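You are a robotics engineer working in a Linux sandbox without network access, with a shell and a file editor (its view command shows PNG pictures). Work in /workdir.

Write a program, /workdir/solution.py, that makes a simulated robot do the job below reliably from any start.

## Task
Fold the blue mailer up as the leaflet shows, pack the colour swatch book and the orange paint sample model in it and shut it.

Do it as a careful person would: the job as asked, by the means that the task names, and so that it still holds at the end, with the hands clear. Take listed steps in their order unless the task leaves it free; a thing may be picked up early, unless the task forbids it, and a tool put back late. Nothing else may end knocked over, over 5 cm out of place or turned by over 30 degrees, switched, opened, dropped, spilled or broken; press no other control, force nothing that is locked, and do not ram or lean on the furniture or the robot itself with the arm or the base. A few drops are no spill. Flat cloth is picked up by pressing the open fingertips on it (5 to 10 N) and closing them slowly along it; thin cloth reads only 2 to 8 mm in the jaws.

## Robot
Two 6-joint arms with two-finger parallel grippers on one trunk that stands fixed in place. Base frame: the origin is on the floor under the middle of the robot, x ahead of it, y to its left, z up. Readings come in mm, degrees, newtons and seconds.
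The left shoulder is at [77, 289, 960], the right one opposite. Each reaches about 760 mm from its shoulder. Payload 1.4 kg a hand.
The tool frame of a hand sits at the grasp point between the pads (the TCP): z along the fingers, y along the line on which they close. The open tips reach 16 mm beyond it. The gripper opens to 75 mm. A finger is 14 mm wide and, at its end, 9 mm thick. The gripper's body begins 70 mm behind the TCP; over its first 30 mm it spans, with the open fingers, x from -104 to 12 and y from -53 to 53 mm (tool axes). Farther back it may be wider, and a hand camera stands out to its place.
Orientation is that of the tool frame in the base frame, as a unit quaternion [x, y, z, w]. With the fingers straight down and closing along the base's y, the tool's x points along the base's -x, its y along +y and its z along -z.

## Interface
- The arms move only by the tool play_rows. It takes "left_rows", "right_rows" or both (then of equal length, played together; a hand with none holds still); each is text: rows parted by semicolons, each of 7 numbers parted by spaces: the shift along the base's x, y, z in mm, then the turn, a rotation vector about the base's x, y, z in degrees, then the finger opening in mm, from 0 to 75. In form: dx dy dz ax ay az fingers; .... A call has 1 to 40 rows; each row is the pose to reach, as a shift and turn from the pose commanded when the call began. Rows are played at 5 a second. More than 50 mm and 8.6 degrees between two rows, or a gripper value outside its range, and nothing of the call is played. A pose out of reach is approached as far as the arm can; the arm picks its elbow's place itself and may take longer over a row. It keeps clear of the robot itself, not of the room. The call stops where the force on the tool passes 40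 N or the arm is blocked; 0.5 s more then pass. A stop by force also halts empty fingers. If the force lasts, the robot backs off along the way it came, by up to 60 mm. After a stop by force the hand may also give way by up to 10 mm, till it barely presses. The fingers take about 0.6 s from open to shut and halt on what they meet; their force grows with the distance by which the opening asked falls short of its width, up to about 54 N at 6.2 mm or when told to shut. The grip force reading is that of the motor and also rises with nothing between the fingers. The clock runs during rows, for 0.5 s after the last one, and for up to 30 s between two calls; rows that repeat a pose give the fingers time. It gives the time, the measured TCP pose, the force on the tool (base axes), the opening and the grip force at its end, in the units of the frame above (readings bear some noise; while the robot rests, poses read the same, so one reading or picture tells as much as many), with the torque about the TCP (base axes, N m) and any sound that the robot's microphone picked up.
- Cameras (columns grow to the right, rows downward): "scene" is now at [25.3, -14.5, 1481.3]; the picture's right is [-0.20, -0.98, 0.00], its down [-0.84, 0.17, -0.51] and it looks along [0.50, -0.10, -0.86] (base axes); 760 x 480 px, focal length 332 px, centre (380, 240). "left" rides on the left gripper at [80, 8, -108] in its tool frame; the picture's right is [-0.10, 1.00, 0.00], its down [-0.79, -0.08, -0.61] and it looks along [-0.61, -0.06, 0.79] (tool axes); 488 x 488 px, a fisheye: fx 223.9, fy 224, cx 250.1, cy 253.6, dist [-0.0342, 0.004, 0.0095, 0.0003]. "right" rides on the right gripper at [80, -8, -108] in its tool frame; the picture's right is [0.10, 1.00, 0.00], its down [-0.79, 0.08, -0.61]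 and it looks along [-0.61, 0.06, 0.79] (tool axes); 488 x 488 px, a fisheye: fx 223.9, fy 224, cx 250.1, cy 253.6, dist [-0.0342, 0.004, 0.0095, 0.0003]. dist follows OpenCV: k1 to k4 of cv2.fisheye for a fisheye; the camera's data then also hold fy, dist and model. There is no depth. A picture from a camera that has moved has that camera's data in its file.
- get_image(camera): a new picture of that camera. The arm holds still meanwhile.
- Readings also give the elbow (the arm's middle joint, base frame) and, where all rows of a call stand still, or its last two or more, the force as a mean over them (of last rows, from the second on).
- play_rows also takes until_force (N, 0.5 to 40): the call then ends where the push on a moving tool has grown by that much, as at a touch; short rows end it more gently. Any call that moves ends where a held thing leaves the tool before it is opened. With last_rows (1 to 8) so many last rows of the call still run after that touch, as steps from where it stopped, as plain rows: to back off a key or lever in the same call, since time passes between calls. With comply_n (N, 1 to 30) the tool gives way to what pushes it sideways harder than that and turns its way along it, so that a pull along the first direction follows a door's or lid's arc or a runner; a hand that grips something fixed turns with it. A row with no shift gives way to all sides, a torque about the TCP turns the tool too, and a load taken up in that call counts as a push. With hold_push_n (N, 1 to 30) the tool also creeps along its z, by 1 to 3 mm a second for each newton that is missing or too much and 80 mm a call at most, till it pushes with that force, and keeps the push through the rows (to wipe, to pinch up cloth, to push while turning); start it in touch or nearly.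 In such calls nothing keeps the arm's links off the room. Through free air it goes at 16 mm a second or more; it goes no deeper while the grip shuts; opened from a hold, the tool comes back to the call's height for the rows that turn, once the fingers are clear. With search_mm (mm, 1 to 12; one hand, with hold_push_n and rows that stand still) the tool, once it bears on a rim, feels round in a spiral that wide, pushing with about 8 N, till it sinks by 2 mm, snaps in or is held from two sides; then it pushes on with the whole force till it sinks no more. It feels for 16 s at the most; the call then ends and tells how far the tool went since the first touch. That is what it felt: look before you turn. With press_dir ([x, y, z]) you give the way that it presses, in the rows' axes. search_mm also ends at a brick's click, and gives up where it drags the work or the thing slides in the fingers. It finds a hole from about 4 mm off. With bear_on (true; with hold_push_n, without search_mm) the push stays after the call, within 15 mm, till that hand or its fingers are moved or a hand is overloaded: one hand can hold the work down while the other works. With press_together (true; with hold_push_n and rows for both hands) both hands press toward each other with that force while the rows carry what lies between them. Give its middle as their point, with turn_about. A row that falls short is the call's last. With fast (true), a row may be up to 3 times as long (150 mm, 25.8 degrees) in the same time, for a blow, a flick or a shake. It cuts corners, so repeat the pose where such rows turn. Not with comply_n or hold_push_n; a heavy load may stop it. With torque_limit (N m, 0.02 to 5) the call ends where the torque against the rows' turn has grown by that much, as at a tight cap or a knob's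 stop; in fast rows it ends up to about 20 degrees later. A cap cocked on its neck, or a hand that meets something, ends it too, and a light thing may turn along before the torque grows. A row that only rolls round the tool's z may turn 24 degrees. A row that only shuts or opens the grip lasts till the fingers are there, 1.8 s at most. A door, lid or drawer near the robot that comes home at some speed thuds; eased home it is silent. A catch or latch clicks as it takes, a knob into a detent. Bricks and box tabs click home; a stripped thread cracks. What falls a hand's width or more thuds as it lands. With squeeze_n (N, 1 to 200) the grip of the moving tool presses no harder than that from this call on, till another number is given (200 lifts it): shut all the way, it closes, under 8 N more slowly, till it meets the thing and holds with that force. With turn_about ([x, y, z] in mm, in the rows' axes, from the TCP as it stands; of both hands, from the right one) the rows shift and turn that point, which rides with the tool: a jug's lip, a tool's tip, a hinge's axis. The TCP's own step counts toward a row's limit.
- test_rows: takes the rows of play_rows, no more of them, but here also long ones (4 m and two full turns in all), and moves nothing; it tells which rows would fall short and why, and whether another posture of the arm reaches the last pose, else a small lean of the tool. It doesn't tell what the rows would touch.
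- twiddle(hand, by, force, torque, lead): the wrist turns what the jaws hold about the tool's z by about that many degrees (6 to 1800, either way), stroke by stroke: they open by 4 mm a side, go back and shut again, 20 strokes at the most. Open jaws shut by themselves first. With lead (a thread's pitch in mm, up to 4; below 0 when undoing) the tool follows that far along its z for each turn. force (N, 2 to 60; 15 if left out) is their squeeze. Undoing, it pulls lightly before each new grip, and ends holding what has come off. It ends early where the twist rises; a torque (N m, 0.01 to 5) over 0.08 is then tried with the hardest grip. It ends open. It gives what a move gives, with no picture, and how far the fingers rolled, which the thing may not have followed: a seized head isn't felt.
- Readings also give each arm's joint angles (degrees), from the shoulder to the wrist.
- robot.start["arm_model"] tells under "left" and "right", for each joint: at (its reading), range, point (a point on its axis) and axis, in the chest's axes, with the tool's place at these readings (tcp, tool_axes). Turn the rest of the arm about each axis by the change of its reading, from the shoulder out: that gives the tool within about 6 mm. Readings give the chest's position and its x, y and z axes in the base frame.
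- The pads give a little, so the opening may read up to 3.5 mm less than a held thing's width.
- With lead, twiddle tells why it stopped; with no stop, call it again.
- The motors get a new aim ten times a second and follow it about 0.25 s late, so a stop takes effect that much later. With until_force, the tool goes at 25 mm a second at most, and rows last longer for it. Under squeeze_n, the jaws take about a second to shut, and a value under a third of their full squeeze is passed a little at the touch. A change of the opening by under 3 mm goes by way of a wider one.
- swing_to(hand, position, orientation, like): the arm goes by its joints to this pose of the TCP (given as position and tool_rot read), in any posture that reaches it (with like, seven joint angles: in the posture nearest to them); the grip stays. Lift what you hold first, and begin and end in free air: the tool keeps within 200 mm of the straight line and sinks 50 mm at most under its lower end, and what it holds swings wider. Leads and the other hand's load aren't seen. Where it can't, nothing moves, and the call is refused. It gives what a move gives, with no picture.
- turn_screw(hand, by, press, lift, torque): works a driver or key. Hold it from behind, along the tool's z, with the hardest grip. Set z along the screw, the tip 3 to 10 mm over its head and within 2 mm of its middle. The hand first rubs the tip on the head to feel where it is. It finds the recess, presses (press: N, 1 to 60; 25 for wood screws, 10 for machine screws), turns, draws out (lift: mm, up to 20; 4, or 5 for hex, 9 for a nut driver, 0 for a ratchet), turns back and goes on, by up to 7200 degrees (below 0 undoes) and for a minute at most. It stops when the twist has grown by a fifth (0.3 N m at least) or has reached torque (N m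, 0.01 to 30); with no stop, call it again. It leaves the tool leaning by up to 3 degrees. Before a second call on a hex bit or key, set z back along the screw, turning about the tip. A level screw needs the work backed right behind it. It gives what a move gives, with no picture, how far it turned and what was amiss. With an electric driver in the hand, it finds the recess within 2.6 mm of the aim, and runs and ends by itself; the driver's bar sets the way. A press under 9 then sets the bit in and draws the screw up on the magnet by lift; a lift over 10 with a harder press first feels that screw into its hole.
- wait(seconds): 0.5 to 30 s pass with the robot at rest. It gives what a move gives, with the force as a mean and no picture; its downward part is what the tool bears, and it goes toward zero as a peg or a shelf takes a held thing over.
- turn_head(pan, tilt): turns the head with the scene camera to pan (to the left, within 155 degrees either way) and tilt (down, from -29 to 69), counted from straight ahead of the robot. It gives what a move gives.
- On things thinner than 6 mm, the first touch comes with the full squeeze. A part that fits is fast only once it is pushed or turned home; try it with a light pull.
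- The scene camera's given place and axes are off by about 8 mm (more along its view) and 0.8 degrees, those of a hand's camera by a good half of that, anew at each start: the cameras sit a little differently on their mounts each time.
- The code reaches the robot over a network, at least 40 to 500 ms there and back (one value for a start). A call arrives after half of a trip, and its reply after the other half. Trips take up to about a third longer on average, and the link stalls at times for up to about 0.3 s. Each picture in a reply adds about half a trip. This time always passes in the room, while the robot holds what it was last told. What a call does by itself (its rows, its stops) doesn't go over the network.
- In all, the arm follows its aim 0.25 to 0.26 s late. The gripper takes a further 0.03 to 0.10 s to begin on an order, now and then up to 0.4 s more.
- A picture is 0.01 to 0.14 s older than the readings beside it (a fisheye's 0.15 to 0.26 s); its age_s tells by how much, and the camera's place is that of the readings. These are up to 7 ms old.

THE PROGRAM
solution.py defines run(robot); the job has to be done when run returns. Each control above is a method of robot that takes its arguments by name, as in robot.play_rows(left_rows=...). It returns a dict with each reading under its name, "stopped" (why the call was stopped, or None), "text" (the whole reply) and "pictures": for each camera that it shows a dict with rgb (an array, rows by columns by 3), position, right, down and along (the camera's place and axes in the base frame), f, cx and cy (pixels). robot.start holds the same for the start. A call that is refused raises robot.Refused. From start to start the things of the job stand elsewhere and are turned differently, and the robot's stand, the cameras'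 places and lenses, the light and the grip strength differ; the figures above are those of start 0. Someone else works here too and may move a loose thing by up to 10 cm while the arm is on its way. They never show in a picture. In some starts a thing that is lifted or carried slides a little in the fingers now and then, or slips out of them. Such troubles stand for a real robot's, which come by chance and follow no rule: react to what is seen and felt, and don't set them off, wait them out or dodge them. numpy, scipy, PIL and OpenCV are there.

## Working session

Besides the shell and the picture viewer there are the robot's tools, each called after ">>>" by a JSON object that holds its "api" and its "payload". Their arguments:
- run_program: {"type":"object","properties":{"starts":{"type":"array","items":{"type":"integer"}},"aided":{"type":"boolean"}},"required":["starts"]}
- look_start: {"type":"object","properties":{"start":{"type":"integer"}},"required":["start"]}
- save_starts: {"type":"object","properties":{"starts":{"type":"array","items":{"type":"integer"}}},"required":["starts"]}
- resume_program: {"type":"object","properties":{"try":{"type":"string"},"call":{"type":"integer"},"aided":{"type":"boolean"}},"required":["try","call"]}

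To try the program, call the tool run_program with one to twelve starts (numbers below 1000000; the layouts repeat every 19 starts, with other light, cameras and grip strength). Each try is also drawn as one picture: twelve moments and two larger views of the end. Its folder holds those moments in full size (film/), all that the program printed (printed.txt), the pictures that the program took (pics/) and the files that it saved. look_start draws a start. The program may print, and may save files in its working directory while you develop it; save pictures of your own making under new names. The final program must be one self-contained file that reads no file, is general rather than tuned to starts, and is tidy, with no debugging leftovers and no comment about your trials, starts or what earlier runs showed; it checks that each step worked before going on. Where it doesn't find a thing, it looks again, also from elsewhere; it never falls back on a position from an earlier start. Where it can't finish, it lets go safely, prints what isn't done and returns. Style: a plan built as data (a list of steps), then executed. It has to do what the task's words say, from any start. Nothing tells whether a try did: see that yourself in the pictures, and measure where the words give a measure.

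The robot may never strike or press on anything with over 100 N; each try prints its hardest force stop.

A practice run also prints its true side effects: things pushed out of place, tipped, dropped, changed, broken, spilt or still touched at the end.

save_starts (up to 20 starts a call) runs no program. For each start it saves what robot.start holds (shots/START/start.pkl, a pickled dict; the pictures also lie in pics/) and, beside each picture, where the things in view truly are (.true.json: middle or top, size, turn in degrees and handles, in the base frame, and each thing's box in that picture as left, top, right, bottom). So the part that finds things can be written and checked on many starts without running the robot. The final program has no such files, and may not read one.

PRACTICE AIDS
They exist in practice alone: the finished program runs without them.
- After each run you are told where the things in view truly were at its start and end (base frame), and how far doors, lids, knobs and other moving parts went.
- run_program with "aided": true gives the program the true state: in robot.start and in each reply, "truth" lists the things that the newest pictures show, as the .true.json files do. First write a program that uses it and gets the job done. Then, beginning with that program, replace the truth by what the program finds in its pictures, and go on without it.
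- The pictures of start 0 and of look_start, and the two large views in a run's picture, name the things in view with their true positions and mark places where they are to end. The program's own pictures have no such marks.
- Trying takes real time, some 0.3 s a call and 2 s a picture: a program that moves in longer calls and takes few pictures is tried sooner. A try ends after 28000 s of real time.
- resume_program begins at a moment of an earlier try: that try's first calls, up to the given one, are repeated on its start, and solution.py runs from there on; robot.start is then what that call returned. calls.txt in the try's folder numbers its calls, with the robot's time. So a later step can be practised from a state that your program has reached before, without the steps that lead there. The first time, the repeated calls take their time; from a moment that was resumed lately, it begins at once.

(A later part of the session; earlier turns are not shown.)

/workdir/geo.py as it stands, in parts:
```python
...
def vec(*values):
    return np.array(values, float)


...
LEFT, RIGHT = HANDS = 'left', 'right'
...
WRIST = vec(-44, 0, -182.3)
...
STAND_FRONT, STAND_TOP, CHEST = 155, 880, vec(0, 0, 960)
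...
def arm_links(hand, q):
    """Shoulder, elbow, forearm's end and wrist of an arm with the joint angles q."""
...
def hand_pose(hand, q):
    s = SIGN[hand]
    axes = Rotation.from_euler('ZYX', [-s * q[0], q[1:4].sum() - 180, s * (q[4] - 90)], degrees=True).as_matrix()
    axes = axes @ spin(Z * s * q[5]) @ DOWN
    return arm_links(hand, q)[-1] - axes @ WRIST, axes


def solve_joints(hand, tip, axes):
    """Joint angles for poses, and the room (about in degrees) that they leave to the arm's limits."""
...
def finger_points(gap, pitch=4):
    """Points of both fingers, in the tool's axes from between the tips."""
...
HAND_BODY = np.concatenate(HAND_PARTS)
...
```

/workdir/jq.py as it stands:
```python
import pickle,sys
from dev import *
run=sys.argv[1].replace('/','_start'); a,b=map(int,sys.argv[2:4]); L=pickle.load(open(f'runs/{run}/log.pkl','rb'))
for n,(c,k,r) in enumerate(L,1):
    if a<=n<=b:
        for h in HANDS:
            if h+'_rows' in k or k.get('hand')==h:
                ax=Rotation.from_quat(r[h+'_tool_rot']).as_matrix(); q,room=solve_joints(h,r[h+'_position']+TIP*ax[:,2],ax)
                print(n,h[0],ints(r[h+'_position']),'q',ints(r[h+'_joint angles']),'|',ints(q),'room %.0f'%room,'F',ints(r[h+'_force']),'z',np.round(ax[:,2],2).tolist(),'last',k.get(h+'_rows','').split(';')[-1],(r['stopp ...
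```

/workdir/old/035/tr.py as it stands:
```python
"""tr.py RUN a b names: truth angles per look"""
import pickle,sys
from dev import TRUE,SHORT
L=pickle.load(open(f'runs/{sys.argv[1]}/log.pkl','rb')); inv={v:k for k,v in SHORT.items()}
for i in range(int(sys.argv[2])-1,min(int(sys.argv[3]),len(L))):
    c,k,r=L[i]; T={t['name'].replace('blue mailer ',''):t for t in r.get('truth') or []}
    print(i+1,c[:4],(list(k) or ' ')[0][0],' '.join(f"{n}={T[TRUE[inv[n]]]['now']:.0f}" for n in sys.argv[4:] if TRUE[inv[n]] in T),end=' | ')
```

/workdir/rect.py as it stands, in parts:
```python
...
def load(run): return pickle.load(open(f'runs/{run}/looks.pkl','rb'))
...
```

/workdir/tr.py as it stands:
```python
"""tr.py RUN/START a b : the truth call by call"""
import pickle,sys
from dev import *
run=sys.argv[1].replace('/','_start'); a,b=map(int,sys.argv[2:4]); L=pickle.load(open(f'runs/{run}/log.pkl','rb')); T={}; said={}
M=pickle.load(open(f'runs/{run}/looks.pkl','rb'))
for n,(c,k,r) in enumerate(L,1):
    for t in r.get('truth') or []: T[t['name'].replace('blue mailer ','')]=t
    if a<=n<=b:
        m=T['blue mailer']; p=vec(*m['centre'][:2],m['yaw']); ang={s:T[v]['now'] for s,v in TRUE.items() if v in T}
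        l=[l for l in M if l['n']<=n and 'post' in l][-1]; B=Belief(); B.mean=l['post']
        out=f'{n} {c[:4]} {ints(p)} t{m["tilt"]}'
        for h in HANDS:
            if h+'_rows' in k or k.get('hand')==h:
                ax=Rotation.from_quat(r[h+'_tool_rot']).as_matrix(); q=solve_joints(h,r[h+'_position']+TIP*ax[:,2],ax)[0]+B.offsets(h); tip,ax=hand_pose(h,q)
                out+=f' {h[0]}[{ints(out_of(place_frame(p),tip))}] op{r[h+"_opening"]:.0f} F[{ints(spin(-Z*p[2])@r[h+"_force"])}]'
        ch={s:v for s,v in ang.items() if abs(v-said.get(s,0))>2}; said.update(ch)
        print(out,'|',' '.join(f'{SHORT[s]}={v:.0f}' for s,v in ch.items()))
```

```bash
cd /workdir; export OMP_NUM_THREADS=1 OPENBLAS_NUM_THREADS=1; cat > bd.py <<'E'
import pickle,glob,re,numpy as np
from geo import *
np.set_printoptions(precision=0,suppress=True,linewidth=200)
for f in sorted(glob.glob('runs/0[34]*/log.pkl')):
    try: L=pickle.load(open(f,'rb'))
    except Exception: continue
    for i,e in enumerate(L):
        if len(e)!=3: continue
        c,k,r=e
        for key in r:
            if 'out of reach' in key and 'body' in str(r[key]):
                h='left' if 'left_rows' in k else 'right'
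                R=Rotation.from_quat(r[h+'_tool_rot']).as_matrix(); tip=r[h+'_position']+16*R[:,2]; q,room=solve_joints(h,tip,R); links=arm_links(h,q)
                print(f[5:17],i+1,h[0],q,'room %.0f'%room,'tip',tip,'elb',links[1],'l2',links[2],'wr',tip+R@WRIST,'cam',tip+R@vec(80,0,-136),'back',tip+R@vec(-90,0,-101))
                j=i+1
                while j<len(L) and j<i+5:
                    if L[j][0] in('swing_to','play_rows'): print('      ',L[j][0],str(L[j][2].get('stopped'))[:60],[str(v)[:100] for a,v in L[j][2].items() if 'reach' in a])
                    j+=1
E
python3 bd.py | cut -c1-230 | tail -50; sed -n 86,127p geo.py; sed -n 166,184p geo.py
```

```text
       swing_to None []
       play_rows None []
       play_rows None []
040_start103 349 l [-23. -29. 134.  75.  88.  -6.] room -8 tip [156. 341. 930.] elb [ -40.  257. 1190.] l2 [ 192.  357. 1187.] wr [ 193.  357. 1113.] cam [  76.  319. 1065.] back [ 239.  370. 1033.]
       swing_to None []
       play_rows None []
040_start108 109 l [-22.   0. 144.  41.  68. -13.] room -3 tip [224. 302. 820.] elb [  79.  308. 1224.] l2 [ 258.  382. 1062.] wr [253. 379. 988.] cam [134. 339. 944.] back [304. 357. 914.]
       play_rows None []
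       play_rows None []
       swing_to None []
040_start109 420 l [-25. -28. 133.  73.  89.  -1.] room -7 tip [163. 343. 930.] elb [ -33.  257. 1194.] l2 [ 196.  363. 1187.] wr [ 198.  363. 1113.] cam [  86.  313. 1064.] back [ 242.  381. 1033.]
       swing_to None []
       play_rows None []
040_start109 444 l [-25. -28. 133.  74.  89.  -1.] room -7 tip [162. 343. 931.] elb [ -35.  257. 1193.] l2 [ 194.  361. 1188.] wr [ 196.  362. 1114.] cam [  84.  312. 1065.] back [ 241.  380. 1034.]
       swing_to None []
       play_rows None []
040_start109 466 l [-25. -28. 133.  73.  89.  -1.] room -7 tip [163. 345. 930.] elb [ -34.  256. 1193.] l2 [ 194.  363. 1187.] wr [ 196.  364. 1113.] cam [  85.  313. 1063.] back [ 241.  382. 1033.]
       swing_to None []
       play_rows None []
040_start109 488 l [-25. -28. 133.  74.  89.  -2.] room -7 tip [161. 346. 931.] elb [ -35.  255. 1192.] l2 [ 193.  363. 1189.] wr [ 195.  364. 1115.] cam [  83.  314. 1065.] back [ 240.  382. 1035.]
       swing_to None []
       play_rows None []
040_start109 510 l [-25. -29. 133.  74.  89.  -1.] room -7 tip [161. 343. 932.] elb [ -37.  256. 1192.] l2 [ 193.  361. 1189.] wr [ 195.  362. 1115.] cam [  83.  311. 1065.] back [ 240.  380. 1035.]
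       swing_to None []
       play_rows None []
041_start104 378 l [  8. -51. 146.  65.  69. -55.] room -5 tip [183. 251. 915.] elb [-123.  324. 1127.] l2 [ 125.  292. 1165.] wr [ 150.  288. 1096.] cam [120. 370. 996.] back [ 187.  218. 1047.]
       swing_to None []
       play_rows None []
       play_rows None []
041_start104 416 l [  8. -51. 146.  66.  68. -55.] room -5 tip [182. 250. 917.] elb [-125.  325. 1125.] l2 [ 122.  292. 1167.] wr [ 147.  288. 1097.] cam [119. 370. 997.] back [ 184.  218. 1048.]
       swing_to None []
       play_rows None []
       play_rows None []
042_start110 210 r [ 72.  80.  48. -31. 120. -49.] room 3 tip [394. 351. 853.] elb [ 145.  -33. 1007.] l2 [216. 186. 905.] wr [238. 256. 897.] cam [333. 210. 817.] back [275. 340. 917.]
       swing_to None []
       play_rows None []
       play_rows None []
043_start116 384 r [ 70.  22. 109.  43.  95. -21.] room 5 tip [203.   1. 832.] elb [ 101. -187. 1204.] l2 [ 177.   24. 1089.] wr [ 180.   31. 1016.] cam [188. -89. 961.] back [189.  83. 938.]
       swing_to None []
       play_rows None ["row 1 (row 1: the arm would meet the robot's body; short by 30.0 mm and 0.0 degrees)"]
       play_rows None []
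043_start116 387 r [ 70.  22. 109.  43.  95. -21.] room 5 tip [202.   0. 832.] elb [ 101. -187. 1204.] l2 [ 177.   24. 1089.] wr [ 180.   31. 1016.] cam [188. -89. 961.] back [188.  83. 938.]
       play_rows None []
       play_rows None []
       swing_to None []
       play_rows None []
043_start117 138 r [ 71.  19. 117.  21. 100. -13.] room 2 tip [223.  41. 823.] elb [  96. -199. 1209.] l2 [ 166.    1. 1072.] wr [ 176.   28. 1004.] cam [177. -74. 920.] back [203.  95. 946.]
       swing_to None []
       play_rows None []
       play_rows None []

LEFT, RIGHT = HANDS = 'left', 'right'
SIGN = {LEFT: 1, RIGHT: -1}
OTHER = {LEFT: RIGHT, RIGHT: LEFT}
TIP = 16
DOWN = np.diag([-1., 1, -1])
WRIST = vec(-44, 0, -182.3)
UPPER_ARM, FOREARM, WRIST_LINK, ELBOW_BEND, MOTOR_RADIUS = 264, 252.24, 74, 13.77, 38
JOINT_RANGE = vec([-148, 173], [-88, 118], [2, 175], [-88, 88], [2, 178], [-118, 118])
JOINT_STIFFNESS = vec(80, 80, 80, 10, 10, 10) * 1000 * RAD ** 2  # N mm per square degree
STAND_FRONT, STAND_TOP, CHEST = 155, 880, vec(0, 0, 960)


def arm_root(hand):
    return vec(60, 300 * SIGN[hand], 960)


def arm_links(hand, q):
    """Shoulder, elbow, forearm's end and wrist of an arm with the joint angles q."""
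    heading = -SIGN[hand] * q[..., 0]
    out = np.stack([cos(heading), sin(heading), 0 * heading], -1)
    points = [arm_root(hand) + 20 * out]
    for length, pitch in ((UPPER_ARM, q[..., 1]), (FOREARM, q[..., 1] + q[..., 2] - ELBOW_BEND),
                          (WRIST_LINK, q[..., 1:4].sum(-1))):
        points.append(points[-1] + length * (sin(pitch)[..., None] * out + cos(pitch)[..., None] * Z))
    return points


def wrist_motor(hand, q):
    """The middles of two balls that hold the motor which stands out from the wrist."""
    heading, pitch = -SIGN[hand] * q[..., 0], q[..., 1:4].sum(-1) - 90
    ahead = np.stack([cos(heading) * sin(pitch), sin(heading) * sin(pitch), cos(pitch)], -1)
    return arm_links(hand, q)[-1][..., None, :] + vec(35, 70)[:, None] * ahead[..., None, :]


def hand_pose(hand, q):
    s = SIGN[hand]
    axes = Rotation.from_euler('ZYX', [-s * q[0], q[1:4].sum() - 180, s * (q[4] - 90)], degrees=True).as_matrix()
    axes = axes @ spin(Z * s * q[5]) @ DOWN
    return arm_links(hand, q)[-1] - axes @ WRIST, axes


def lattice(spans, pitch):
    return vec(*itertools.product(*[np.linspace(a, b, int(np.ceil(abs(b - a) / pitch)) + 1) for a, b in spans]))


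def finger_points(gap, pitch=4):
    """Points of both fingers, in the tool's axes from between the tips."""
    slices = []
    for side, back in itertools.product((1, -1), np.arange(0, 86, pitch)):
        thickness = np.interp(back, [0, 27, 58, 86], [2.5, 7.3, 20, 16])
        width = np.interp(back, [0, 56, 86], [6.6, 45, 60])
        slices.append(lattice([(-width, 6.9), (side * gap / 2, side * (gap / 2 + thickness)), (-back, -back)], pitch))
    return np.concatenate(slices)


HAND_PARTS = [lattice(part, 28) for part in (  # the gripper's body, the wrist and the camera
    [(-104, 12), (-53, 53), (-86, -116)], [(-80, -8), (-36, 36), (-116, -220)], [(12, 104), (-22, 22), (-110, -150)])]
HAND_BODY = np.concatenate(HAND_PARTS)
```

```bash
cd /workdir; export OMP_NUM_THREADS=1 OPENBLAS_NUM_THREADS=1; cat > bd2.py <<'E'
import pickle,glob,re,numpy as np
from geo import *
np.set_printoptions(precision=0,suppress=True,linewidth=200)
Q=[]
for f in sorted(glob.glob('runs/0[34]*/log.pkl')):
    try: L=pickle.load(open(f,'rb'))
    except Exception: continue
    for i,e in enumerate(L):
        r=e[-1]
        if not isinstance(r,dict): continue
        for h in HANDS:
            if h+'_joint angles' in r: Q.append(np.delete(r[h+'_joint angles'],2))
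Q=np.unique(np.round(Q),axis=0); print(len(Q)); pickle.dump(Q,open('allq.pkl','wb'))
for lo in range(-20,100,10):
    m=(Q[:,1]>=lo)&(Q[:,1]<lo+10)
    if m.any(): print(lo,Q[m][Q[m][:,0].argsort()[::-1][:4]].tolist())
E
python3 bd2.py; cat body3.py | head -30; python3 jq.py 043/117 136 141 | cut -c1-200
```

```text
37174
-20 [[43.0, -11.0, 126.0, 23.0, 89.0, -2.0], [43.0, -11.0, 125.0, 23.0, 89.0, -2.0], [43.0, -14.0, 128.0, 25.0, 88.0, -3.0], [43.0, -14.0, 127.0, 25.0, 89.0, -2.0]]
-10 [[54.0, -4.0, 117.0, 20.0, 93.0, 3.0], [54.0, -6.0, 119.0, 22.0, 80.0, -12.0], [51.0, -1.0, 125.0, 22.0, 132.0, -17.0], [48.0, -4.0, 115.0, 68.0, 132.0, 82.0]]
0 [[74.0, 3.0, 116.0, 42.0, 109.0, -2.0], [73.0, 6.0, 114.0, 38.0, 101.0, -11.0], [61.0, 6.0, 97.0, 42.0, 97.0, 9.0], [58.0, 0.0, 103.0, 44.0, 105.0, 24.0]]
10 [[71.0, 19.0, 117.0, 21.0, 100.0, -13.0], [71.0, 15.0, 98.0, 62.0, 96.0, -20.0], [70.0, 19.0, 117.0, 21.0, 100.0, -13.0], [70.0, 13.0, 120.0, 25.0, 108.0, -5.0]]
20 [[71.0, 23.0, 92.0, 34.0, 78.0, -28.0], [70.0, 22.0, 109.0, 43.0, 96.0, -22.0], [70.0, 22.0, 109.0, 43.0, 95.0, -21.0], [69.0, 29.0, 102.0, 25.0, 105.0, -19.0]]
30 [[73.0, 34.0, 90.0, 24.0, 79.0, -27.0], [71.0, 35.0, 94.0, 33.0, 106.0, -14.0], [71.0, 35.0, 94.0, 31.0, 106.0, -14.0], [71.0, 30.0, 104.0, 9.0, 98.0, -18.0]]
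40 [[73.0, 46.0, 70.0, 32.0, 79.0, -27.0], [70.0, 45.0, 94.0, 4.0, 99.0, -19.0], [69.0, 49.0, 95.0, -35.0, 156.0, -62.0], [69.0, 48.0, 95.0, -5.0, 145.0, -28.0]]
50 [[78.0, 54.0, 89.0, -40.0, 124.0, -45.0], [75.0, 53.0, 58.0, 46.0, 97.0, -25.0], [74.0, 52.0, 58.0, 47.0, 97.0, -28.0], [72.0, 55.0, 86.0, -20.0, 137.0, -41.0]]
60 [[73.0, 63.0, 51.0, 41.0, 97.0, -28.0], [73.0, 63.0, 51.0, 40.0, 97.0, -29.0], [72.0, 67.0, 58.0, 8.0, 144.0, -23.0], [72.0, 65.0, 62.0, 4.0, 147.0, -31.0]]
70 [[74.0, 76.0, 38.0, 22.0, 148.0, -25.0], [74.0, 72.0, 48.0, 13.0, 148.0, -29.0], [74.0, 72.0, 48.0, 13.0, 147.0, -29.0], [74.0, 72.0, 47.0, 15.0, 147.0, -28.0]]
80 [[72.0, 81.0, 44.0, -18.0, 128.0, -52.0], [72.0, 80.0, 48.0, -31.0, 120.0, -49.0], [72.0, 80.0, 48.0, -32.0, 120.0, -50.0], [72.0, 80.0, 48.0, -33.0, 120.0, -50.0]]
import pickle,glob,re,sys
from job import *
np.set_printoptions(precision=0,suppress=True,linewidth=200)
R=[]
for f in sorted(glob.glob('runs/0[4]*_start*/log.pkl')):
    L=pickle.load(open(f,'rb'))
    for n,(c,k,r) in enumerate(L,1):
        if c!='play_rows': continue
        s=next((r[a] for a in r if 'out of reach' in a),None)
        for h in HANDS:
            if h+'_rows' not in k: continue
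            ax=Rotation.from_quat(r[h+'_tool_rot']).as_matrix(); tip=np.array(r[h+'_position'])+TIP*ax[:,2]
            P=[(tip,ax)]
            if not s and not r['stopped']:
                rows=np.array([[float(x) for x in t.split()] for t in k[h+'_rows'].split(';')])
                ax0=spin(rows[-1,3:6]).T@ax; tcp0=tip-TIP*ax[:,2]-rows[-1,:3]
                P+=[(tcp0+w[:3]+TIP*(spin(w[3:6])@ax0)[:,2],spin(w[3:6])@ax0) for w in rows[:-1:2]] if len(rows)>12 else []
            best=[]
            for tip,ax in P:
                q,room=solve_joints(h,tip,ax); l=arm_links(h,q); cam=tip+ax@vec(-46,0,-101)
                best.append((bool(s and 'body' in s),np.linalg.norm(cam-arm_root(h)),np.linalg.norm(l[3]-arm_root(h)),q[1],q[2],room,*cam,f[5:-8],n))
            R.append(min(best,key=lambda r:r[1]))
R.sort(key=lambda r:r[1])
for r in R[:16]+[r for r in R[16:] if r[0]]: print(r[0],np.array(r[1:9]),*r[9:])
136 r 403 74 891 q 36 29 0 110 -13 48 -13 | 36 29 110 -13 48 -13 room 46 F 0 -1 0 z [0.09, 0.9, -0.43] last -1.51 1.31 -0.00 -0.00 -0.00 0.04 30.00 
137 r 393 -21 937 q 24 14 0 118 2 39 -24 | 24 14 118 2 39 -24 room 37 F 4 2 0 z [0.09, 0.9, -0.43] last -10.21 -97.25 47.01 0.10 0.01 -0.03 30.00 
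138 r 218 37 838 q 71 19 0 117 21 100 -13 | 71 19 117 21 100 -13 room 2 F -0 -1 -0 z [0.28, 0.3, -0.91] last -151.77 116.74 -101.19 -48.93 -16.04 -0.90 44.00 
140 r 218 37 838 q 70 19 0 117 21 100 -13 | 70 19 117 21 99 -13 room 2 F -1 0 1 z [0.28, 0.3, -0.91] last  
141 r 231 34 842 q 69 19 0 117 21 101 -14 | 69 19 117 21 101 -14 room 5 F 3 -2 2 z [0.32, 0.29, -0.9] last 0.00 0.10 0.10 -0.01 0.16 0.11 75.00 
```

```bash
cd /workdir; export OMP_NUM_THREADS=1 OPENBLAS_NUM_THREADS=1; cat > bd3.py <<'E'
import pickle
from geo import *
np.set_printoptions(precision=0,suppress=True,linewidth=200)
Q=pickle.load(open('allq.pkl','rb')); R=[]
for q in Q:
    l=arm_links(RIGHT,q)
    if l[-1][0]>330: continue
    tip,ax=hand_pose(RIGHT,q); p=tip+ax@vec(0,0,-75)
    g=lambda p: np.hypot(np.maximum(p[...,0]-155,0),np.maximum(p[...,2]-880,0))
    hull=np.r_[HAND_BODY,finger_points(30,15)]@ax.T+tip
    R.append((g(p),g(hull).min(),np.linalg.norm(hull-CHEST,axis=1).min(),np.linalg.norm(l[-1]-CHEST),np.linalg.norm(l[-2]-CHEST),np.hypot(*l[-2][:2]),*tip,*q))
R=np.array(R)
for k in range(6):
    print('by',k); 
    for r in R[R[:,k].argsort()[:7]]: print(r[:6],r[6:9],r[9:])
E
python3 bd3.py
```

```text
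by 0
[ 47.   9. 137. 191. 221. 179.] [202.  -2. 832.] [ 70.  22. 109.  43.  95. -21.]
[ 48.   7. 137. 182. 200. 164.] [222.  44. 827.] [ 71.  19. 117.  21. 100. -13.]
[ 49.  11. 139. 191. 221. 179.] [206.  -3. 833.] [ 70.  22. 109.  43.  96. -22.]
[ 53.   7. 142. 187. 205. 169.] [228.  41. 827.] [ 70.  19. 117.  21. 100. -13.]
[ 54.  13. 183. 237. 238. 198.] [194. 189. 853.] [ 73.  34.  90.  24.  79. -27.]
[ 55.   0. 404. 532. 567. 554.] [ 153. -425.  859.] [-40.  11. 126.  64.  97. -19.]
[ 60.  23. 138. 184. 211. 163.] [234.  11. 848.] [ 70.  13. 120.  25. 107.  -5.]
by 1
[ 55.   0. 404. 532. 567. 554.] [ 153. -425.  859.] [-40.  11. 126.  64.  97. -19.]
[101.   3. 228. 337. 357. 357.] [ 249. -260.  790.] [ 35.  39. 116.  59. 121.  29.]
[103.   4. 237. 350. 369. 368.] [ 248. -268.  776.] [ 33.  43. 115.  58. 121.  29.]
[ 86.   4. 160. 273. 271. 246.] [254. 151. 823.] [66. 39. 86. 30. 91. 12.]
[ 86.   7. 169. 281. 279. 266.] [245. 124. 789.] [64. 44. 84. 36. 86.  9.]
[ 48.   7. 137. 182. 200. 164.] [222.  44. 827.] [ 71.  19. 117.  21. 100. -13.]
[ 53.   7. 142. 187. 205. 169.] [228.  41. 827.] [ 70.  19. 117.  21. 100. -13.]
by 2
[100.  40. 119. 192. 242. 140.] [205. -13. 911.] [ 74.   3. 116.  42. 109.  -2.]
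[ 94.  34. 122. 196. 242. 147.] [202.  16. 903.] [ 73.   6. 114.  38. 101. -11.]
[ 89.  14. 130. 234. 250. 211.] [278.  75. 852.] [ 70.  33.  91.  40. 119.  18.]
[ 47.   9. 137. 191. 221. 179.] [202.  -2. 832.] [ 70.  22. 109.  43.  95. -21.]
[117.  43. 137. 224. 274. 171.] [196. -10. 918.] [ 71.  15.  98.  62.  96. -20.]
[ 48.   7. 137. 182. 200. 164.] [222.  44. 827.] [ 71.  19. 117.  21. 100. -13.]
[ 62.  23. 138. 184. 211. 163.] [236.   9. 849.] [ 70.  13. 120.  25. 108.  -5.]
by 3
[ 48.   7. 137. 182. 200. 164.] [222.  44. 827.] [ 71.  19. 117.  21. 100. -13.]
[ 62.  23. 138. 184. 211. 163.] [236.   9. 849.] [ 70.  13. 120.  25. 108.  -5.]
[ 60.  23. 138. 184. 211. 163.] [234.  11. 848.] [ 70.  13. 120.  25. 107.  -5.]
[ 53.   7. 142. 187. 205. 169.] [228.  41. 827.] [ 70.  19. 117.  21. 100. -13.]
[ 47.   9. 137. 191. 221. 179.] [202.  -2. 832.] [ 70.  22. 109.  43.  95. -21.]
[ 49.  11. 139. 191. 221. 179.] [206.  -3. 833.] [ 70.  22. 109.  43.  96. -22.]
[100.  40. 119. 192. 242. 140.] [205. -13. 911.] [ 74.   3. 116.  42. 109.  -2.]
by 4
[107.  12. 212. 252. 191. 191.] [315. 284. 879.] [ 78.  54.  89. -40. 124. -45.]
[ 48.   7. 137. 182. 200. 164.] [222.  44. 827.] [ 71.  19. 117.  21. 100. -13.]
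[166.  23. 206. 248. 201. 201.] [386. 141. 840.] [ 69.  46. 107. -36. 132. -47.]
[ 53.   7. 142. 187. 205. 169.] [228.  41. 827.] [ 70.  19. 117.  21. 100. -13.]
[173.  29. 211. 253. 206. 206.] [393. 135. 840.] [ 68.  46. 107. -36. 132. -47.]
[139.  31. 165. 228. 207. 198.] [335. 133. 914.] [ 62.  20. 132. -47. 106.  15.]
[187.  51. 202. 251. 208. 207.] [408.  52. 921.] [ 67.  40. 109. -36. 157. -62.]
by 5
[100.  40. 119. 192. 242. 140.] [205. -13. 911.] [ 74.   3. 116.  42. 109.  -2.]
[ 94.  34. 122. 196. 242. 147.] [202.  16. 903.] [ 73.   6. 114.  38. 101. -11.]
[ 62.  23. 138. 184. 211. 163.] [236.   9. 849.] [ 70.  13. 120.  25. 108.  -5.]
[ 60.  23. 138. 184. 211. 163.] [234.  11. 848.] [ 70.  13. 120.  25. 107.  -5.]
[ 48.   7. 137. 182. 200. 164.] [222.  44. 827.] [ 71.  19. 117.  21. 100. -13.]
[ 53.   7. 142. 187. 205. 169.] [228.  41. 827.] [ 70.  19. 117.  21. 100. -13.]
[117.  43. 137. 224. 274. 171.] [196. -10. 918.] [ 71.  15.  98.  62.  96. -20.]
```

```bash
cd /workdir; set -f; ./lg 043 130 '== right inner' | cut -c1-170 | head -50; ./lg 043 127 '== left outer' | cut -c1-190 | head -40
```

```text
# 043_start130
344 == right inner wall err[3 -5 y1] | 
356 item 0.69 0.68 [ 2. -8. 2.] err[5 -5 y1] | lid=1
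362 down r[217 180 1] F[0 -1 2] op64 err[5 -5 y1] | 
364 picked r[215 182 91] F[-1 7 -1] op35 err[5 -5 y1] | 
368 FALLBACK
372 SET r[-12 -4 27] F[2 -1 10] op35 err[5 -6 y1] z10 t6 | F=87 B=87 lfe=89 lbe=89 lo=90 lt=87 li=93 rfe=89 rbe=89 ro=90 rt=81 ri=98 col[-7 -2 29 y-1 t6] ora[204 252 12 y
374 -- swatch book err[4 -7 y1] | 
377 == swatch book err[4 -5 y0] | col[-7 0 10 y-1 t0] ora[205 253 12 y-169 t0]
383 item 0.70 0.69 [ 2. -4. 0.] err[4 -5 y0] | 
389 down r[205 246 12] F[2 -2 4] op64 err[4 -5 y0] | 
TROUBLE ['pack:585', 'pick:555']
paint sample: the model is not in the right hand
390 BEFORE err[4 -5 y0] | F=87 B=87 lfe=89 lbe=89 lo=90 lt=87 li=92 rfe=89 rbe=89 ro=90 rt=81 ri=98
396 AFTER err[5 -6 y0] | F=87 B=87 lfe=89 lbe=89 lo=90 lt=87 li=92 rfe=89 rbe=89 ro=90 rt=81 ri=98 at 367 22 -93 site 286 690 572 -201
414 item 0.67 0.68 [ 4. -6. 0.] err[5 -6 y0] | 
420 down r[207 258 16] F[0 -1 4] op64 err[5 -6 y0] | 
TROUBLE ['pack:585', 'pick:555']
paint sample: the model is not in the right hand
421 BEFORE err[5 -6 y0] | F=87 B=87 lfe=89 lbe=89 lo=90 lt=87 li=92 rfe=89 rbe=89 ro=90 rt=81 ri=98
427 AFTER err[5 -6 y-1] | F=87 B=87 lfe=89 lbe=89 lo=90 lt=87 li=92 rfe=89 rbe=89 ro=90 rt=81 ri=98 at 367 22 -93 site 286 690 572 -201
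445 pinch r[54 57 153] F[1 0 1] op2 err[1 -4 y-1] | 
452 item 0.68 0.70 [ 5. -6. -4.] err[5 0 y0] | 
458 down r[105 329 16] F[1 -1 4] op64 err[5 0 y0] | 
TROUBLE ['pack:585', 'pick:555']
paint sample: the model is not in the right hand
459 BEFORE err[5 0 y0] | F=87 B=87 lfe=89 lbe=89 lo=90 lt=87 li=92 rfe=89 rbe=89 ro=90 rt=81 ri=98
465 AFTER err[5 0 y0] | F=87 B=87 lfe=89 lbe=89 lo=90 lt=87 li=92 rfe=89 rbe=89 ro=90 rt=81 ri=98 at 367 27 -112 site 286 690 572 -201
TROUBLE ['pack:580', 'settle:189']
paint sample: there is no place at which the hands reach the work
480 BEFORE err[5 0 y0] | F=87 B=87 lfe=89 lbe=89 lo=90 lt=87 li=92 rfe=89 rbe=89 ro=90 rt=81 ri=98
483 AFTER err[5 -3 y0] | F=87 B=87 lfe=89 lbe=89 lo=90 lt=87 li=92 rfe=89 rbe=89 ro=90 rt=81 ri=98 at 367 27 -112 site 286 690 572 -201
TROUBLE ['pack:580', 'settle:189']
paint sample: there is no place at which the hands reach the work
498 == paint sample err[5 -3 y0] | col[-6 0 10 y-1 t0] ora[99 344 12 y-151 t0]
GAVE UP paint sample
501 END err[5 -3 y0] | F=87 B=87 lfe=89 lbe=89 lo=90 lt=87 li=92 rfe=89 rbe=89 ro=90 rt=81 ri=98 col[-6 0 10 y-1 t0] ora[99 344 12 y-151 t0]
t 946.3 {}
marks survey:1 front wall:17 back wall:91 back wall upright:123 lback ear:134 lfront ear:157 louter wall:188 linner wall:207 rback ear:242 rfront ear:273 router wall:295 
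01:42
# 043_start127
183 == left outer wall err[-6 0 y1] | 
192 pinch r[53 89 146] F[1 -2 0] op2 err[-4 -1 y1] z2 t1 | F=85 lfe=82
196 upright l[-217 -18 34] F[2 -1 1] op0 err[-7 0 y1] | B=87
210 roll 90 l[-74 -12 64] F[-1 0 2] op65 err[-7 -3 y1] | B=91 lfe=88 lo=84 lt=90 li=10
216 roll 160 l[-80 -10 25] F[1 0 3] op26 err[-6 -2 y1] | lbe=89 lo=89 lt=96 li=65
217 closed l[-86 -11 22] F[1 0 16] op9 err[-5 -3 y1] | lt=76 li=104
219 SOUND heard: click
219 stroke l[-86 -22 20] F[0 -2 22] op9 err[-5 -3 y1] | lt=81 li=99
222 -- left inner wall err[-5 -3 y1] | 
223 == left inner wall err[-6 -3 y1] | 
233 pinch l[-35 36 147] F[0 0 0] op0 err[77 -29 y28] z52 t91 | 
TROUBLE ['fold_ear:450', 'settle:202', 'pinch:305']
right back ear: the left hand missed the lid panel
233 BEFORE err[77 -29 y28] z52 t91 | F=85 B=91 lfe=89 lbe=90 lo=90 lt=81 li=98
right back ear: the mailer is not to be found
249 BEFORE err[77 -29 y28] z52 t91 | F=85 B=91 lfe=89 lbe=90 lo=90 lt=81 li=98
right back ear: the mailer is not to be found
262 BEFORE err[77 -29 y28] z52 t91 | F=85 B=91 lfe=89 lbe=90 lo=90 lt=81 li=98
right back ear: the mailer is not to be found
275 BEFORE err[77 -29 y28] z52 t91 | F=85 B=91 lfe=89 lbe=90 lo=90 lt=81 li=98
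right back ear: the mailer is not to be found
288 == right back ear err[77 -29 y28] z52 t91 | 
GAVE UP right back ear
291 END err[77 -29 y28] z52 t91 | F=85 B=91 lfe=89 lbe=90 lo=90 lt=81 li=98 col[258 -146 11 y-103 t0] ora[184 -131 12 y-98 t0]
t 548.5 {'settle:202 pinch:300': 3, 'roll_side:517': 6, 'roll_side:519': 6}
marks survey:1 front wall:17 back wall:68 back wall upright:102 lback ear:112 lfront ear:135 louter wall:165 linner wall:184 rback ear:224 end:289
01:42
```

```bash
cd /workdir; export OMP_NUM_THREADS=1 OPENBLAS_NUM_THREADS=1; python3 tr.py 043/127 222 234 | cut -c1-200; python3 jq.py 043/127 222 234 | cut -c1-210;  python3 jq.py 043/130 383 391 | cut -c1-210; cat sh.py | head -40; python3 - <<'E'
import pickle
L=pickle.load(open('/workdir/runs/043_start130/log.pkl','rb'))
last=None
for i,(c,k,r) in enumerate(L,1):
    for t in r.get('truth') or []:
        if i>350 and ('orange' in t['name'] and 'blue' not in t['name'] or 'tray' in t['name']):
            s=(t['name'][:6],[round(x) for x in t['centre']],round(t['yaw']),t.get('tilt'))
            if last is None: last={}
            if last.get(s[0])!=s: print(i,s)
            last[s[0]]=s
E
```

```text
222 get_ 399 204 -80 t0 | F=85 B=91 lfe=89 lbe=90 lo=90 lt=81 li=98
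223 get_ 399 204 -80 t0 | 
224 wait 399 204 -79 t0 | 
225 play 399 204 -79 t0 l[-216 -92 189] op30 F[1 -2 -0] | 
226 play 376 202 -70 t0 r[57 46 149] op2 F[0 3 0] | 
227 play 376 203 -70 t2 r[58 55 149] op2 F[0 -2 -1] | 
228 play 377 203 -70 t0 r[58 54 149] op30 F[-0 1 0] | 
229 play 377 203 -70 t0 r[156 52 179] op30 F[-1 -5 0] | 
230 play 377 203 -70 t0 r[532 -305 188] op30 F[-0 1 0] | 
231 play 377 203 -70 t0 l[-90 18 242] op62 F[-2 3 1] | 
232 get_ 377 203 -70 t0 | 
233 play 377 113 -43 t91 l[-69 110 147] op0 F[1 -0 0] | 
234 get_ 377 113 -43 t91 | 
225 l 262 399 949 q -26 2 0 110 70 90 -1 | -26 2 110 70 89 -1 room 18 F -2 -2 -0 z [-0.03, -0.03, -1.0] last -102.08 114.89 106.13 -9.81 27.54 15.99 30.00 
226 r 436 154 904 q 36 54 0 70 5 21 -38 | 36 54 70 5 21 -38 room 19 F 2 1 0 z [-0.33, 0.92, -0.22] last -9.03 21.95 37.61 5.54 -4.98 11.18 0.00 
227 r 446 157 904 q 36 58 0 61 13 20 -38 | 36 58 61 13 20 -38 room 18 F -2 -1 -1 z [-0.34, 0.91, -0.23] last 14.44 1.78 0.13 -1.04 2.81 -0.19 0.00 
228 r 446 157 904 q 36 58 0 61 13 20 -38 | 36 58 61 13 20 -38 room 18 F 1 1 0 z [-0.34, 0.91, -0.23] last -1.82 -0.92 -0.02 0.00 -0.00 0.21 30.00 
229 r 481 66 934 q 25 59 0 48 51 14 -66 | 25 59 48 51 14 -66 room 11 F -6 -1 0 z [-0.33, 0.92, -0.22] last 37.55 -91.67 25.36 0.18 -0.24 -0.83 30.00 
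230 r 284 -395 942 q -25 1 0 112 64 88 2 | -25 1 111 64 88 2 room 24 F 1 0 0 z [0.06, 0.02, -1.0] last -200.87 -457.98 15.20 -60.07 68.83 -110.54 30.00 
231 l 358 305 998 q -11 5 0 96 78 58 -80 | -11 5 96 78 57 -80 room 10 F 2 3 1 z [0.12, -0.52, -0.84] last 92.26 -95.17 50.33 -17.93 -34.47 -91.27 62.00 
233 l 395 252 899 q 2 1 0 125 31 65 -67 | 3 1 125 31 65 -67 room 50 F 0 -1 0 z [0.34, -0.43, -0.84] last 36.17 -52.72 -101.29 6.02 -14.36 -0.72 0.00 
384 r 600 -194 845 q 16 59 0 49 59 92 -85 | 16 59 49 59 92 -85 room 12 F -2 -1 -1 z [0.23, 0.03, -0.97] last 2.46 -3.96 -0.02 0.01 0.02 -0.00 64.00 
385 r 599 -194 808 q 16 61 0 54 52 92 -85 | 16 61 54 52 92 -85 room 16 F 2 1 1 z [0.23, 0.03, -0.97] last 0.19 0.05 -38.04 0.00 -0.00 0.00 64.00 
386 r 600 -196 796 q 16 62 0 54 52 92 -85 | 16 62 54 52 92 -85 room 15 F 1 2 1 z [0.22, 0.02, -0.98] last 1.06 -0.77 -10.37 -0.20 0.26 0.02 64.00 
387 r 602 -196 789 q 16 63 0 54 50 92 -86 | 16 63 54 50 92 -86 room 16 F -6 -1 1 z [0.22, 0.02, -0.97] last 0.66 0.31 -5.76 0.15 -0.31 0.13 64.00 
388 r 602 -195 780 q 16 64 0 55 48 92 -86 | 16 63 55 48 92 -86 room 16 F -1 -1 0 z [0.23, 0.02, -0.97] last -1.17 0.37 -12.98 -0.03 0.14 -0.12 64.00 
389 r 598 -196 769 q 16 64 0 56 48 92 -85 | 16 64 56 48 92 -85 room 17 F -2 -2 4 z [0.21, 0.02, -0.98] last -7.80 -0.70 -18.22 -0.01 1.95 -0.01 64.00 
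390 r 609 -192 778 q 16 64 0 56 46 93 -86 | 17 64 56 46 93 -86 room 17 F -5 -2 2 z [0.26, 0.02, -0.97] last 7.84 0.71 8.28 0.01 -1.95 0.01 0.00 
"""sh.py RUN:n,n ... : pictures with the fit"""
from ev import *
ims=[]
for arg in sys.argv[1:]:
    run,ns=arg.split(':'); run=run.replace('/','_start')
    for l in load(run):
        if str(l['n']) in ns.split(','):
            if os.environ.get('T'): b=belief(l); v=mkview(l,b); b=b.fitted(v,b.mean)
            elif 'post' in l: b=prior(l); v=mkview(l,b); b.mean=l['post']; b.share=l['share']
            else: b=prior(l); b.doubt(b.PLACE,vec(2,2,1)); b.doubt(np.arange(4,21),np.where(abs(b.mean[4:21])>10,3,1)); v=mkview(l,b); b=b.seen(v)
            im=draw(l,b,v); cv2.putText(im,f"{run[9:]} {l['n']} {step_of(run,l['n'])} {b.share:.2f}",(4,16),0,.5,(255,255,0),1); ims.append(im)
mont(ims,3)
351 ('orange', [609, -196, 753], 98, 0)
355 ('white ', [569, -199, 745], 95, 0)
390 ('orange', [619, -195, 753], 96, 0)
390 ('white ', [570, -199, 745], 95, 0)
392 ('orange', [620, -195, 753], 96, 0)
421 ('orange', [635, -193, 753], 97, 0)
421 ('white ', [574, -198, 745], 96, 0)
423 ('white ', [574, -199, 745], 96, 0)
459 ('orange', [651, -193, 753], 97, 0)
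459 ('white ', [590, -197, 745], 96, 0)
460 ('orange', [652, -193, 753], 97, 0)
461 ('orange', [649, -194, 753], 97, 0)
461 ('white ', [589, -198, 745], 96, 0)
```

```bash
cd /workdir; export OMP_NUM_THREADS=1 OPENBLAS_NUM_THREADS=1; python3 sh.py 043/127:223,232,234; python3 - <<'E'
import pickle,numpy as np
from job import *
np.set_printoptions(precision=1,suppress=True,linewidth=200)
for l in pickle.load(open('/workdir/runs/043_start127/looks.pkl','rb')):
    if l['n'] in (223,232): print(l['n'],l['mean'][:21],'\n',l['post'][:21],l['share'],'\n',np.sqrt(np.diag(l['cov']))[:21]); print(l['post'][27:33],l['post'][39:45],l['mean'][27:33])
print(CREASES)
L=pickle.load(open('/workdir/runs/043_start127/log.pkl','rb')); print(L[232][1])
E
```

```text
223 [403.2 199.6 740.8 -81.1  84.2  92.8  -4.2   0.8  83.6  89.5  87.1  86.9  93.   -1.1  -2.   -0.1   1.1  -0.2  -0.3   0.3   0. ] 
 [402.5 198.4 740.8 -80.7  81.   94.1  -3.1   0.9  83.6  89.5  87.7  87.1  93.1  -1.1  -1.8  -0.1   0.9  -0.2  -0.3   0.    0. ] 0.9342105263157895 
 [2.9 3.7 0.9 1.2 3.  3.  1.9 1.  3.  3.  3.  3.  3.  1.  1.  1.  1.  1.  1.  1.  1. ]
[ 0.9 -0.9  1.2 -2.1  0.5  0.9] [ 0.1 -0.1  0.  -0.2  0.3 -0.1] [ 0.9 -0.9  1.1 -2.1  0.5  0.8]
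232 [375.5 197.3 740.8 -70.9  85.5  88.    0.    0.9  89.5  89.5  89.5  84.   95.   -1.1  -1.8  -0.1   0.9  -0.2  -0.3   0.    0. ] 
 [379.6 195.6 740.8 -71.3  86.2  88.   15.    0.9  89.5  89.5  89.1  83.8  95.   -1.1  -1.9  -0.1   0.2  -0.2  -0.4   0.1   0. ] 0.7564102564102564 
 [5.6 5.9 0.9 2.7 1.5 2.  8.  1.  0.5 0.5 0.5 3.  3.  1.  1.  1.  1.  1.  1.  1.  1. ]
[ 1.  -0.9  1.  -2.   0.5  0.9] [-0.  -0.1 -0.   0.2 -0.1  0. ] [ 0.9 -0.9  1.2 -2.1  0.5  0.9]
['front', 'back', 'lid', 'flap', 'left front ear', 'left back ear', 'left outer', 'left top', 'left inner', 'left wing', 'right front ear', 'right back ear', 'right outer', 'right top', 'right inner', 'right wing']
{'left_rows': '-1.71 -2.54 -4.07 2.84 -7.22 -0.32 62.00;-3.41 -5.06 -8.39 5.68 -14.44 -0.64 62.00;1.58 -11.08 -20.09 5.73 -14.43 -0.65 62.00;13.11 -24.96 -47.16 5.82 -14.40 -0.67 57.33;24.64 -38.84 -74.22 5.92 -14.38 -0.70 52.67;36.17 -52.72 -101.29 6.02 -14.36 -0.72 48.00;36.17 -52.72 -101.29 6.02 -14.36 -0.72 20.00;36.17 -52.72 -101.29 6.02 -14.36 -0.72 0.00;36.17 -52.72 -101.29 6.02 -14.36 -0.72 0.00;36.17 -52.72 -101.29 6.02 -14.36 -0.72 0.00'}
```

View /workdir/v/m.png

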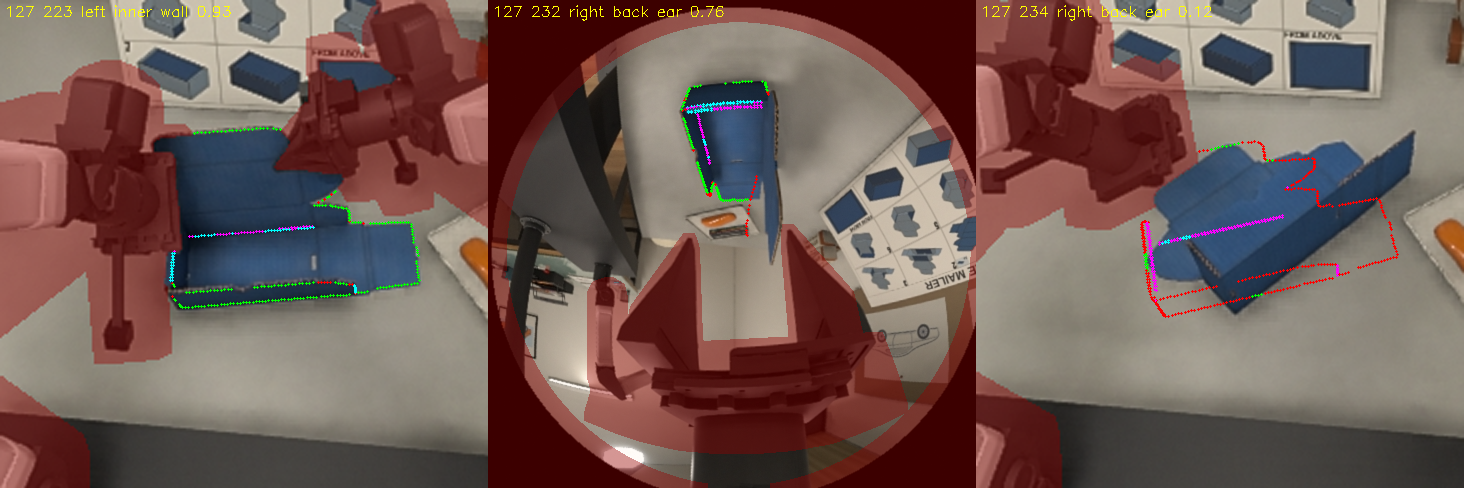

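```bash
cd /workdir; set -f; for s in 115 120 132; do sed -n '1,/== front wall/p' runs/043_start$s/log.txt | cut -c1-170; done
```

```text
11 look right 0.98 [12 5 -1]
14 look left 0.99 [11 1 0]
15 -- survey err[-8 -4 y-1] | 
16 == survey err[-8 -4 y-0] |  at 414 288 150 site 174 602 332 -147
23 touch [1.4 1.2] l[-53 -81 3] F[0 1 8] op75 err[-9 -2 y-0] | 
28 squeezed 9.8 l[-50 -82 1] F[-0 -1 18] op65 err[-9 -4 y-0] | 
29 STOP stopped in row 15 (left hand): the arm was blocked (hand on something outsi
29 lift 0.1 l[-51 -56 12] F[-3 -2 13] op0 err[-8 -5 y2] | 
39 touch [1.2 1.1] l[-52 -80 3] F[2 1 10] op75 err[-10 2 y-1] | 
44 squeezed 10.5 l[-51 -78 1] F[-2 -2 16] op65 err[-9 0 y0] | 
45 STOP stopped in row 15 (left hand): the arm was blocked (hand on something outsi
45 lift 0.0 l[-55 -54 12] F[-2 -1 15] op0 err[-8 -4 y0] | 
55 touch [0.  0.4] l[-54 -82 3] F[1 0 9] op75 err[-9 2 y-0] | 
60 squeezed 8.8 l[-49 -81 0] F[-0 -1 18] op63 err[-9 -1 y-0] | 
61 lift 7.7 l[-48 -67 17] F[-1 -4 18] op55 err[-9 2 y1] | F=41
70 scoop 16 l[-56 -92 22] F[-0 -6 3] op40 err[-10 4 y-0] | F=17
71 pinch l[-56 -73 33] F[1 0 0] op4 err[-11 22 y-1] z2 t2 | F=32
74 over l[-61 -7 27] F[1 2 8] op2 err[-17 -0 y-1] | F=148 lfe=-26 rfe=-26
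75 -- front wall err[-15 -2 y-1] | F=81 lfe=-12 rfe=-12
76 == front wall err[-9 -0 y-0] | 
15 -- survey err[2 6 y0] | 
16 == survey err[2 5 y-0] |  at 481 114 -77 site 338 742 441 -218
23 touch [-0.9 -0.7] l[-54 -80 2] F[0 1 10] op75 err[1 6 y-0] | 
28 squeezed 7.1 l[-59 -87 -0] F[1 -1 20] op61 err[1 2 y-0] | 
29 STOP stopped in row 3 (left hand): the force on the tool passed its limit at 40 
TROUBLE ['fold_front:384', 'take:315', 'lift_edge:273']
front wall: stopped in row 3 (left hand): the force on the tool passed its limit at 40 N (the readings are from after the stop); the commanded pose is now the measured on
29 BEFORE err[1 9 y-1] | 
37 AFTER err[1 5 y-1] |  at 483 115 -78 site 338 742 441 -218
44 touch [0.5 0.1] l[-56 -82 2] F[-1 -0 11] op75 err[1 6 y-1] | 
49 squeezed 10.9 l[-59 -85 0] F[1 -0 19] op63 err[0 2 y0] | 
50 lift 7.9 l[-62 -78 19] F[-1 -6 18] op56 err[0 2 y0] | F=40
61 squeezed 2.7 l[-58 -90 -0] F[-0 -0 22] op56 err[-1 1 y1] | F=14
62 lift 11.4 l[-63 -80 19] F[-1 -5 20] op53 err[-1 1 y1] | F=54
71 scoop 24 l[-57 -88 20] F[-2 -15 15] op40 err[-0 6 y-1] | F=23
72 pinch l[-54 -73 29] F[-0 -0 -0] op2 err[4 10 y-1] z2 t2 | F=43
76 over l[-56 -15 22] F[-2 -2 6] op2 err[11 8 y-2] z2 t1 | F=146 lfe=-23 rfe=-23
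77 -- front wall err[10 5 y-1] | F=80 lfe=-10 rfe=-10
78 == front wall err[6 4 y-1] | 
15 -- survey err[7 5 y-1] | 
16 == survey err[7 4 y-0] |  at 461 132 -63 site 350 758 515 -217
23 pushed [439. 143. -50.] l[10 227 3] F[3 1 4] op0 err[-9 -4 y11] | 
27 found err[8 3 y0] |  at 449 141 -51 site 350 758 515 -217
33 pushed [502. 218. -40.] l[66 -22 -0] F[-3 -6 5] op0 err[-6 86 y9] | 
37 found err[9 3 y-0] |  at 504 205 -42 site 350 758 515 -217
43 touch [0.8 0.3] l[-57 -82 -0] F[-1 0 9] op75 err[12 5 y-1] | 
48 squeezed 5.5 l[-52 -85 -2] F[0 -0 18] op60 err[11 3 y-0] | 
49 STOP stopped in row 2 (left hand): the force on the tool passed its limit at 40 
TROUBLE ['fold_front:384', 'take:315', 'lift_edge:273']
front wall: stopped in row 2 (left hand): the force on the tool passed its limit at 40 N (the readings are from after the stop); the commanded pose is now the measured on
49 BEFORE err[12 17 y-1] | 
57 AFTER err[11 4 y0] |  at 513 215 -42 site 350 758 515 -217
64 touch [ 0.2 -0.2] l[-54 -81 2] F[-1 1 8] op75 err[11 5 y-0] | 
69 squeezed 4.4 l[-58 -86 -0] F[0 -0 18] op62 err[10 1 y-0] | 
70 lift 7.7 l[-61 -73 18] F[-1 -5 19] op55 err[10 1 y-0] | F=41
81 squeezed 7.4 l[-58 -87 -1] F[-0 -0 21] op60 err[11 -0 y0] | F=16
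82 lift 7.2 l[-62 -73 18] F[-2 -5 20] op52 err[11 -0 y0] | F=60
91 scoop 24 l[-52 -73 27] F[-0 -0 2] op40 err[10 7 y-1] | F=29
92 pinch l[-53 -73 29] F[-0 -0 0] op3 err[10 11 y-1] | F=44
96 over l[-56 -13 22] F[-2 -1 6] op3 err[11 2 y-2] | F=146 lfe=-23 rfe=-23
97 -- front wall err[12 -3 y-1] z2 t1 | F=80 lfe=-10 rfe=-10
98 == front wall err[11 1 y-0] z2 t1 | 
```

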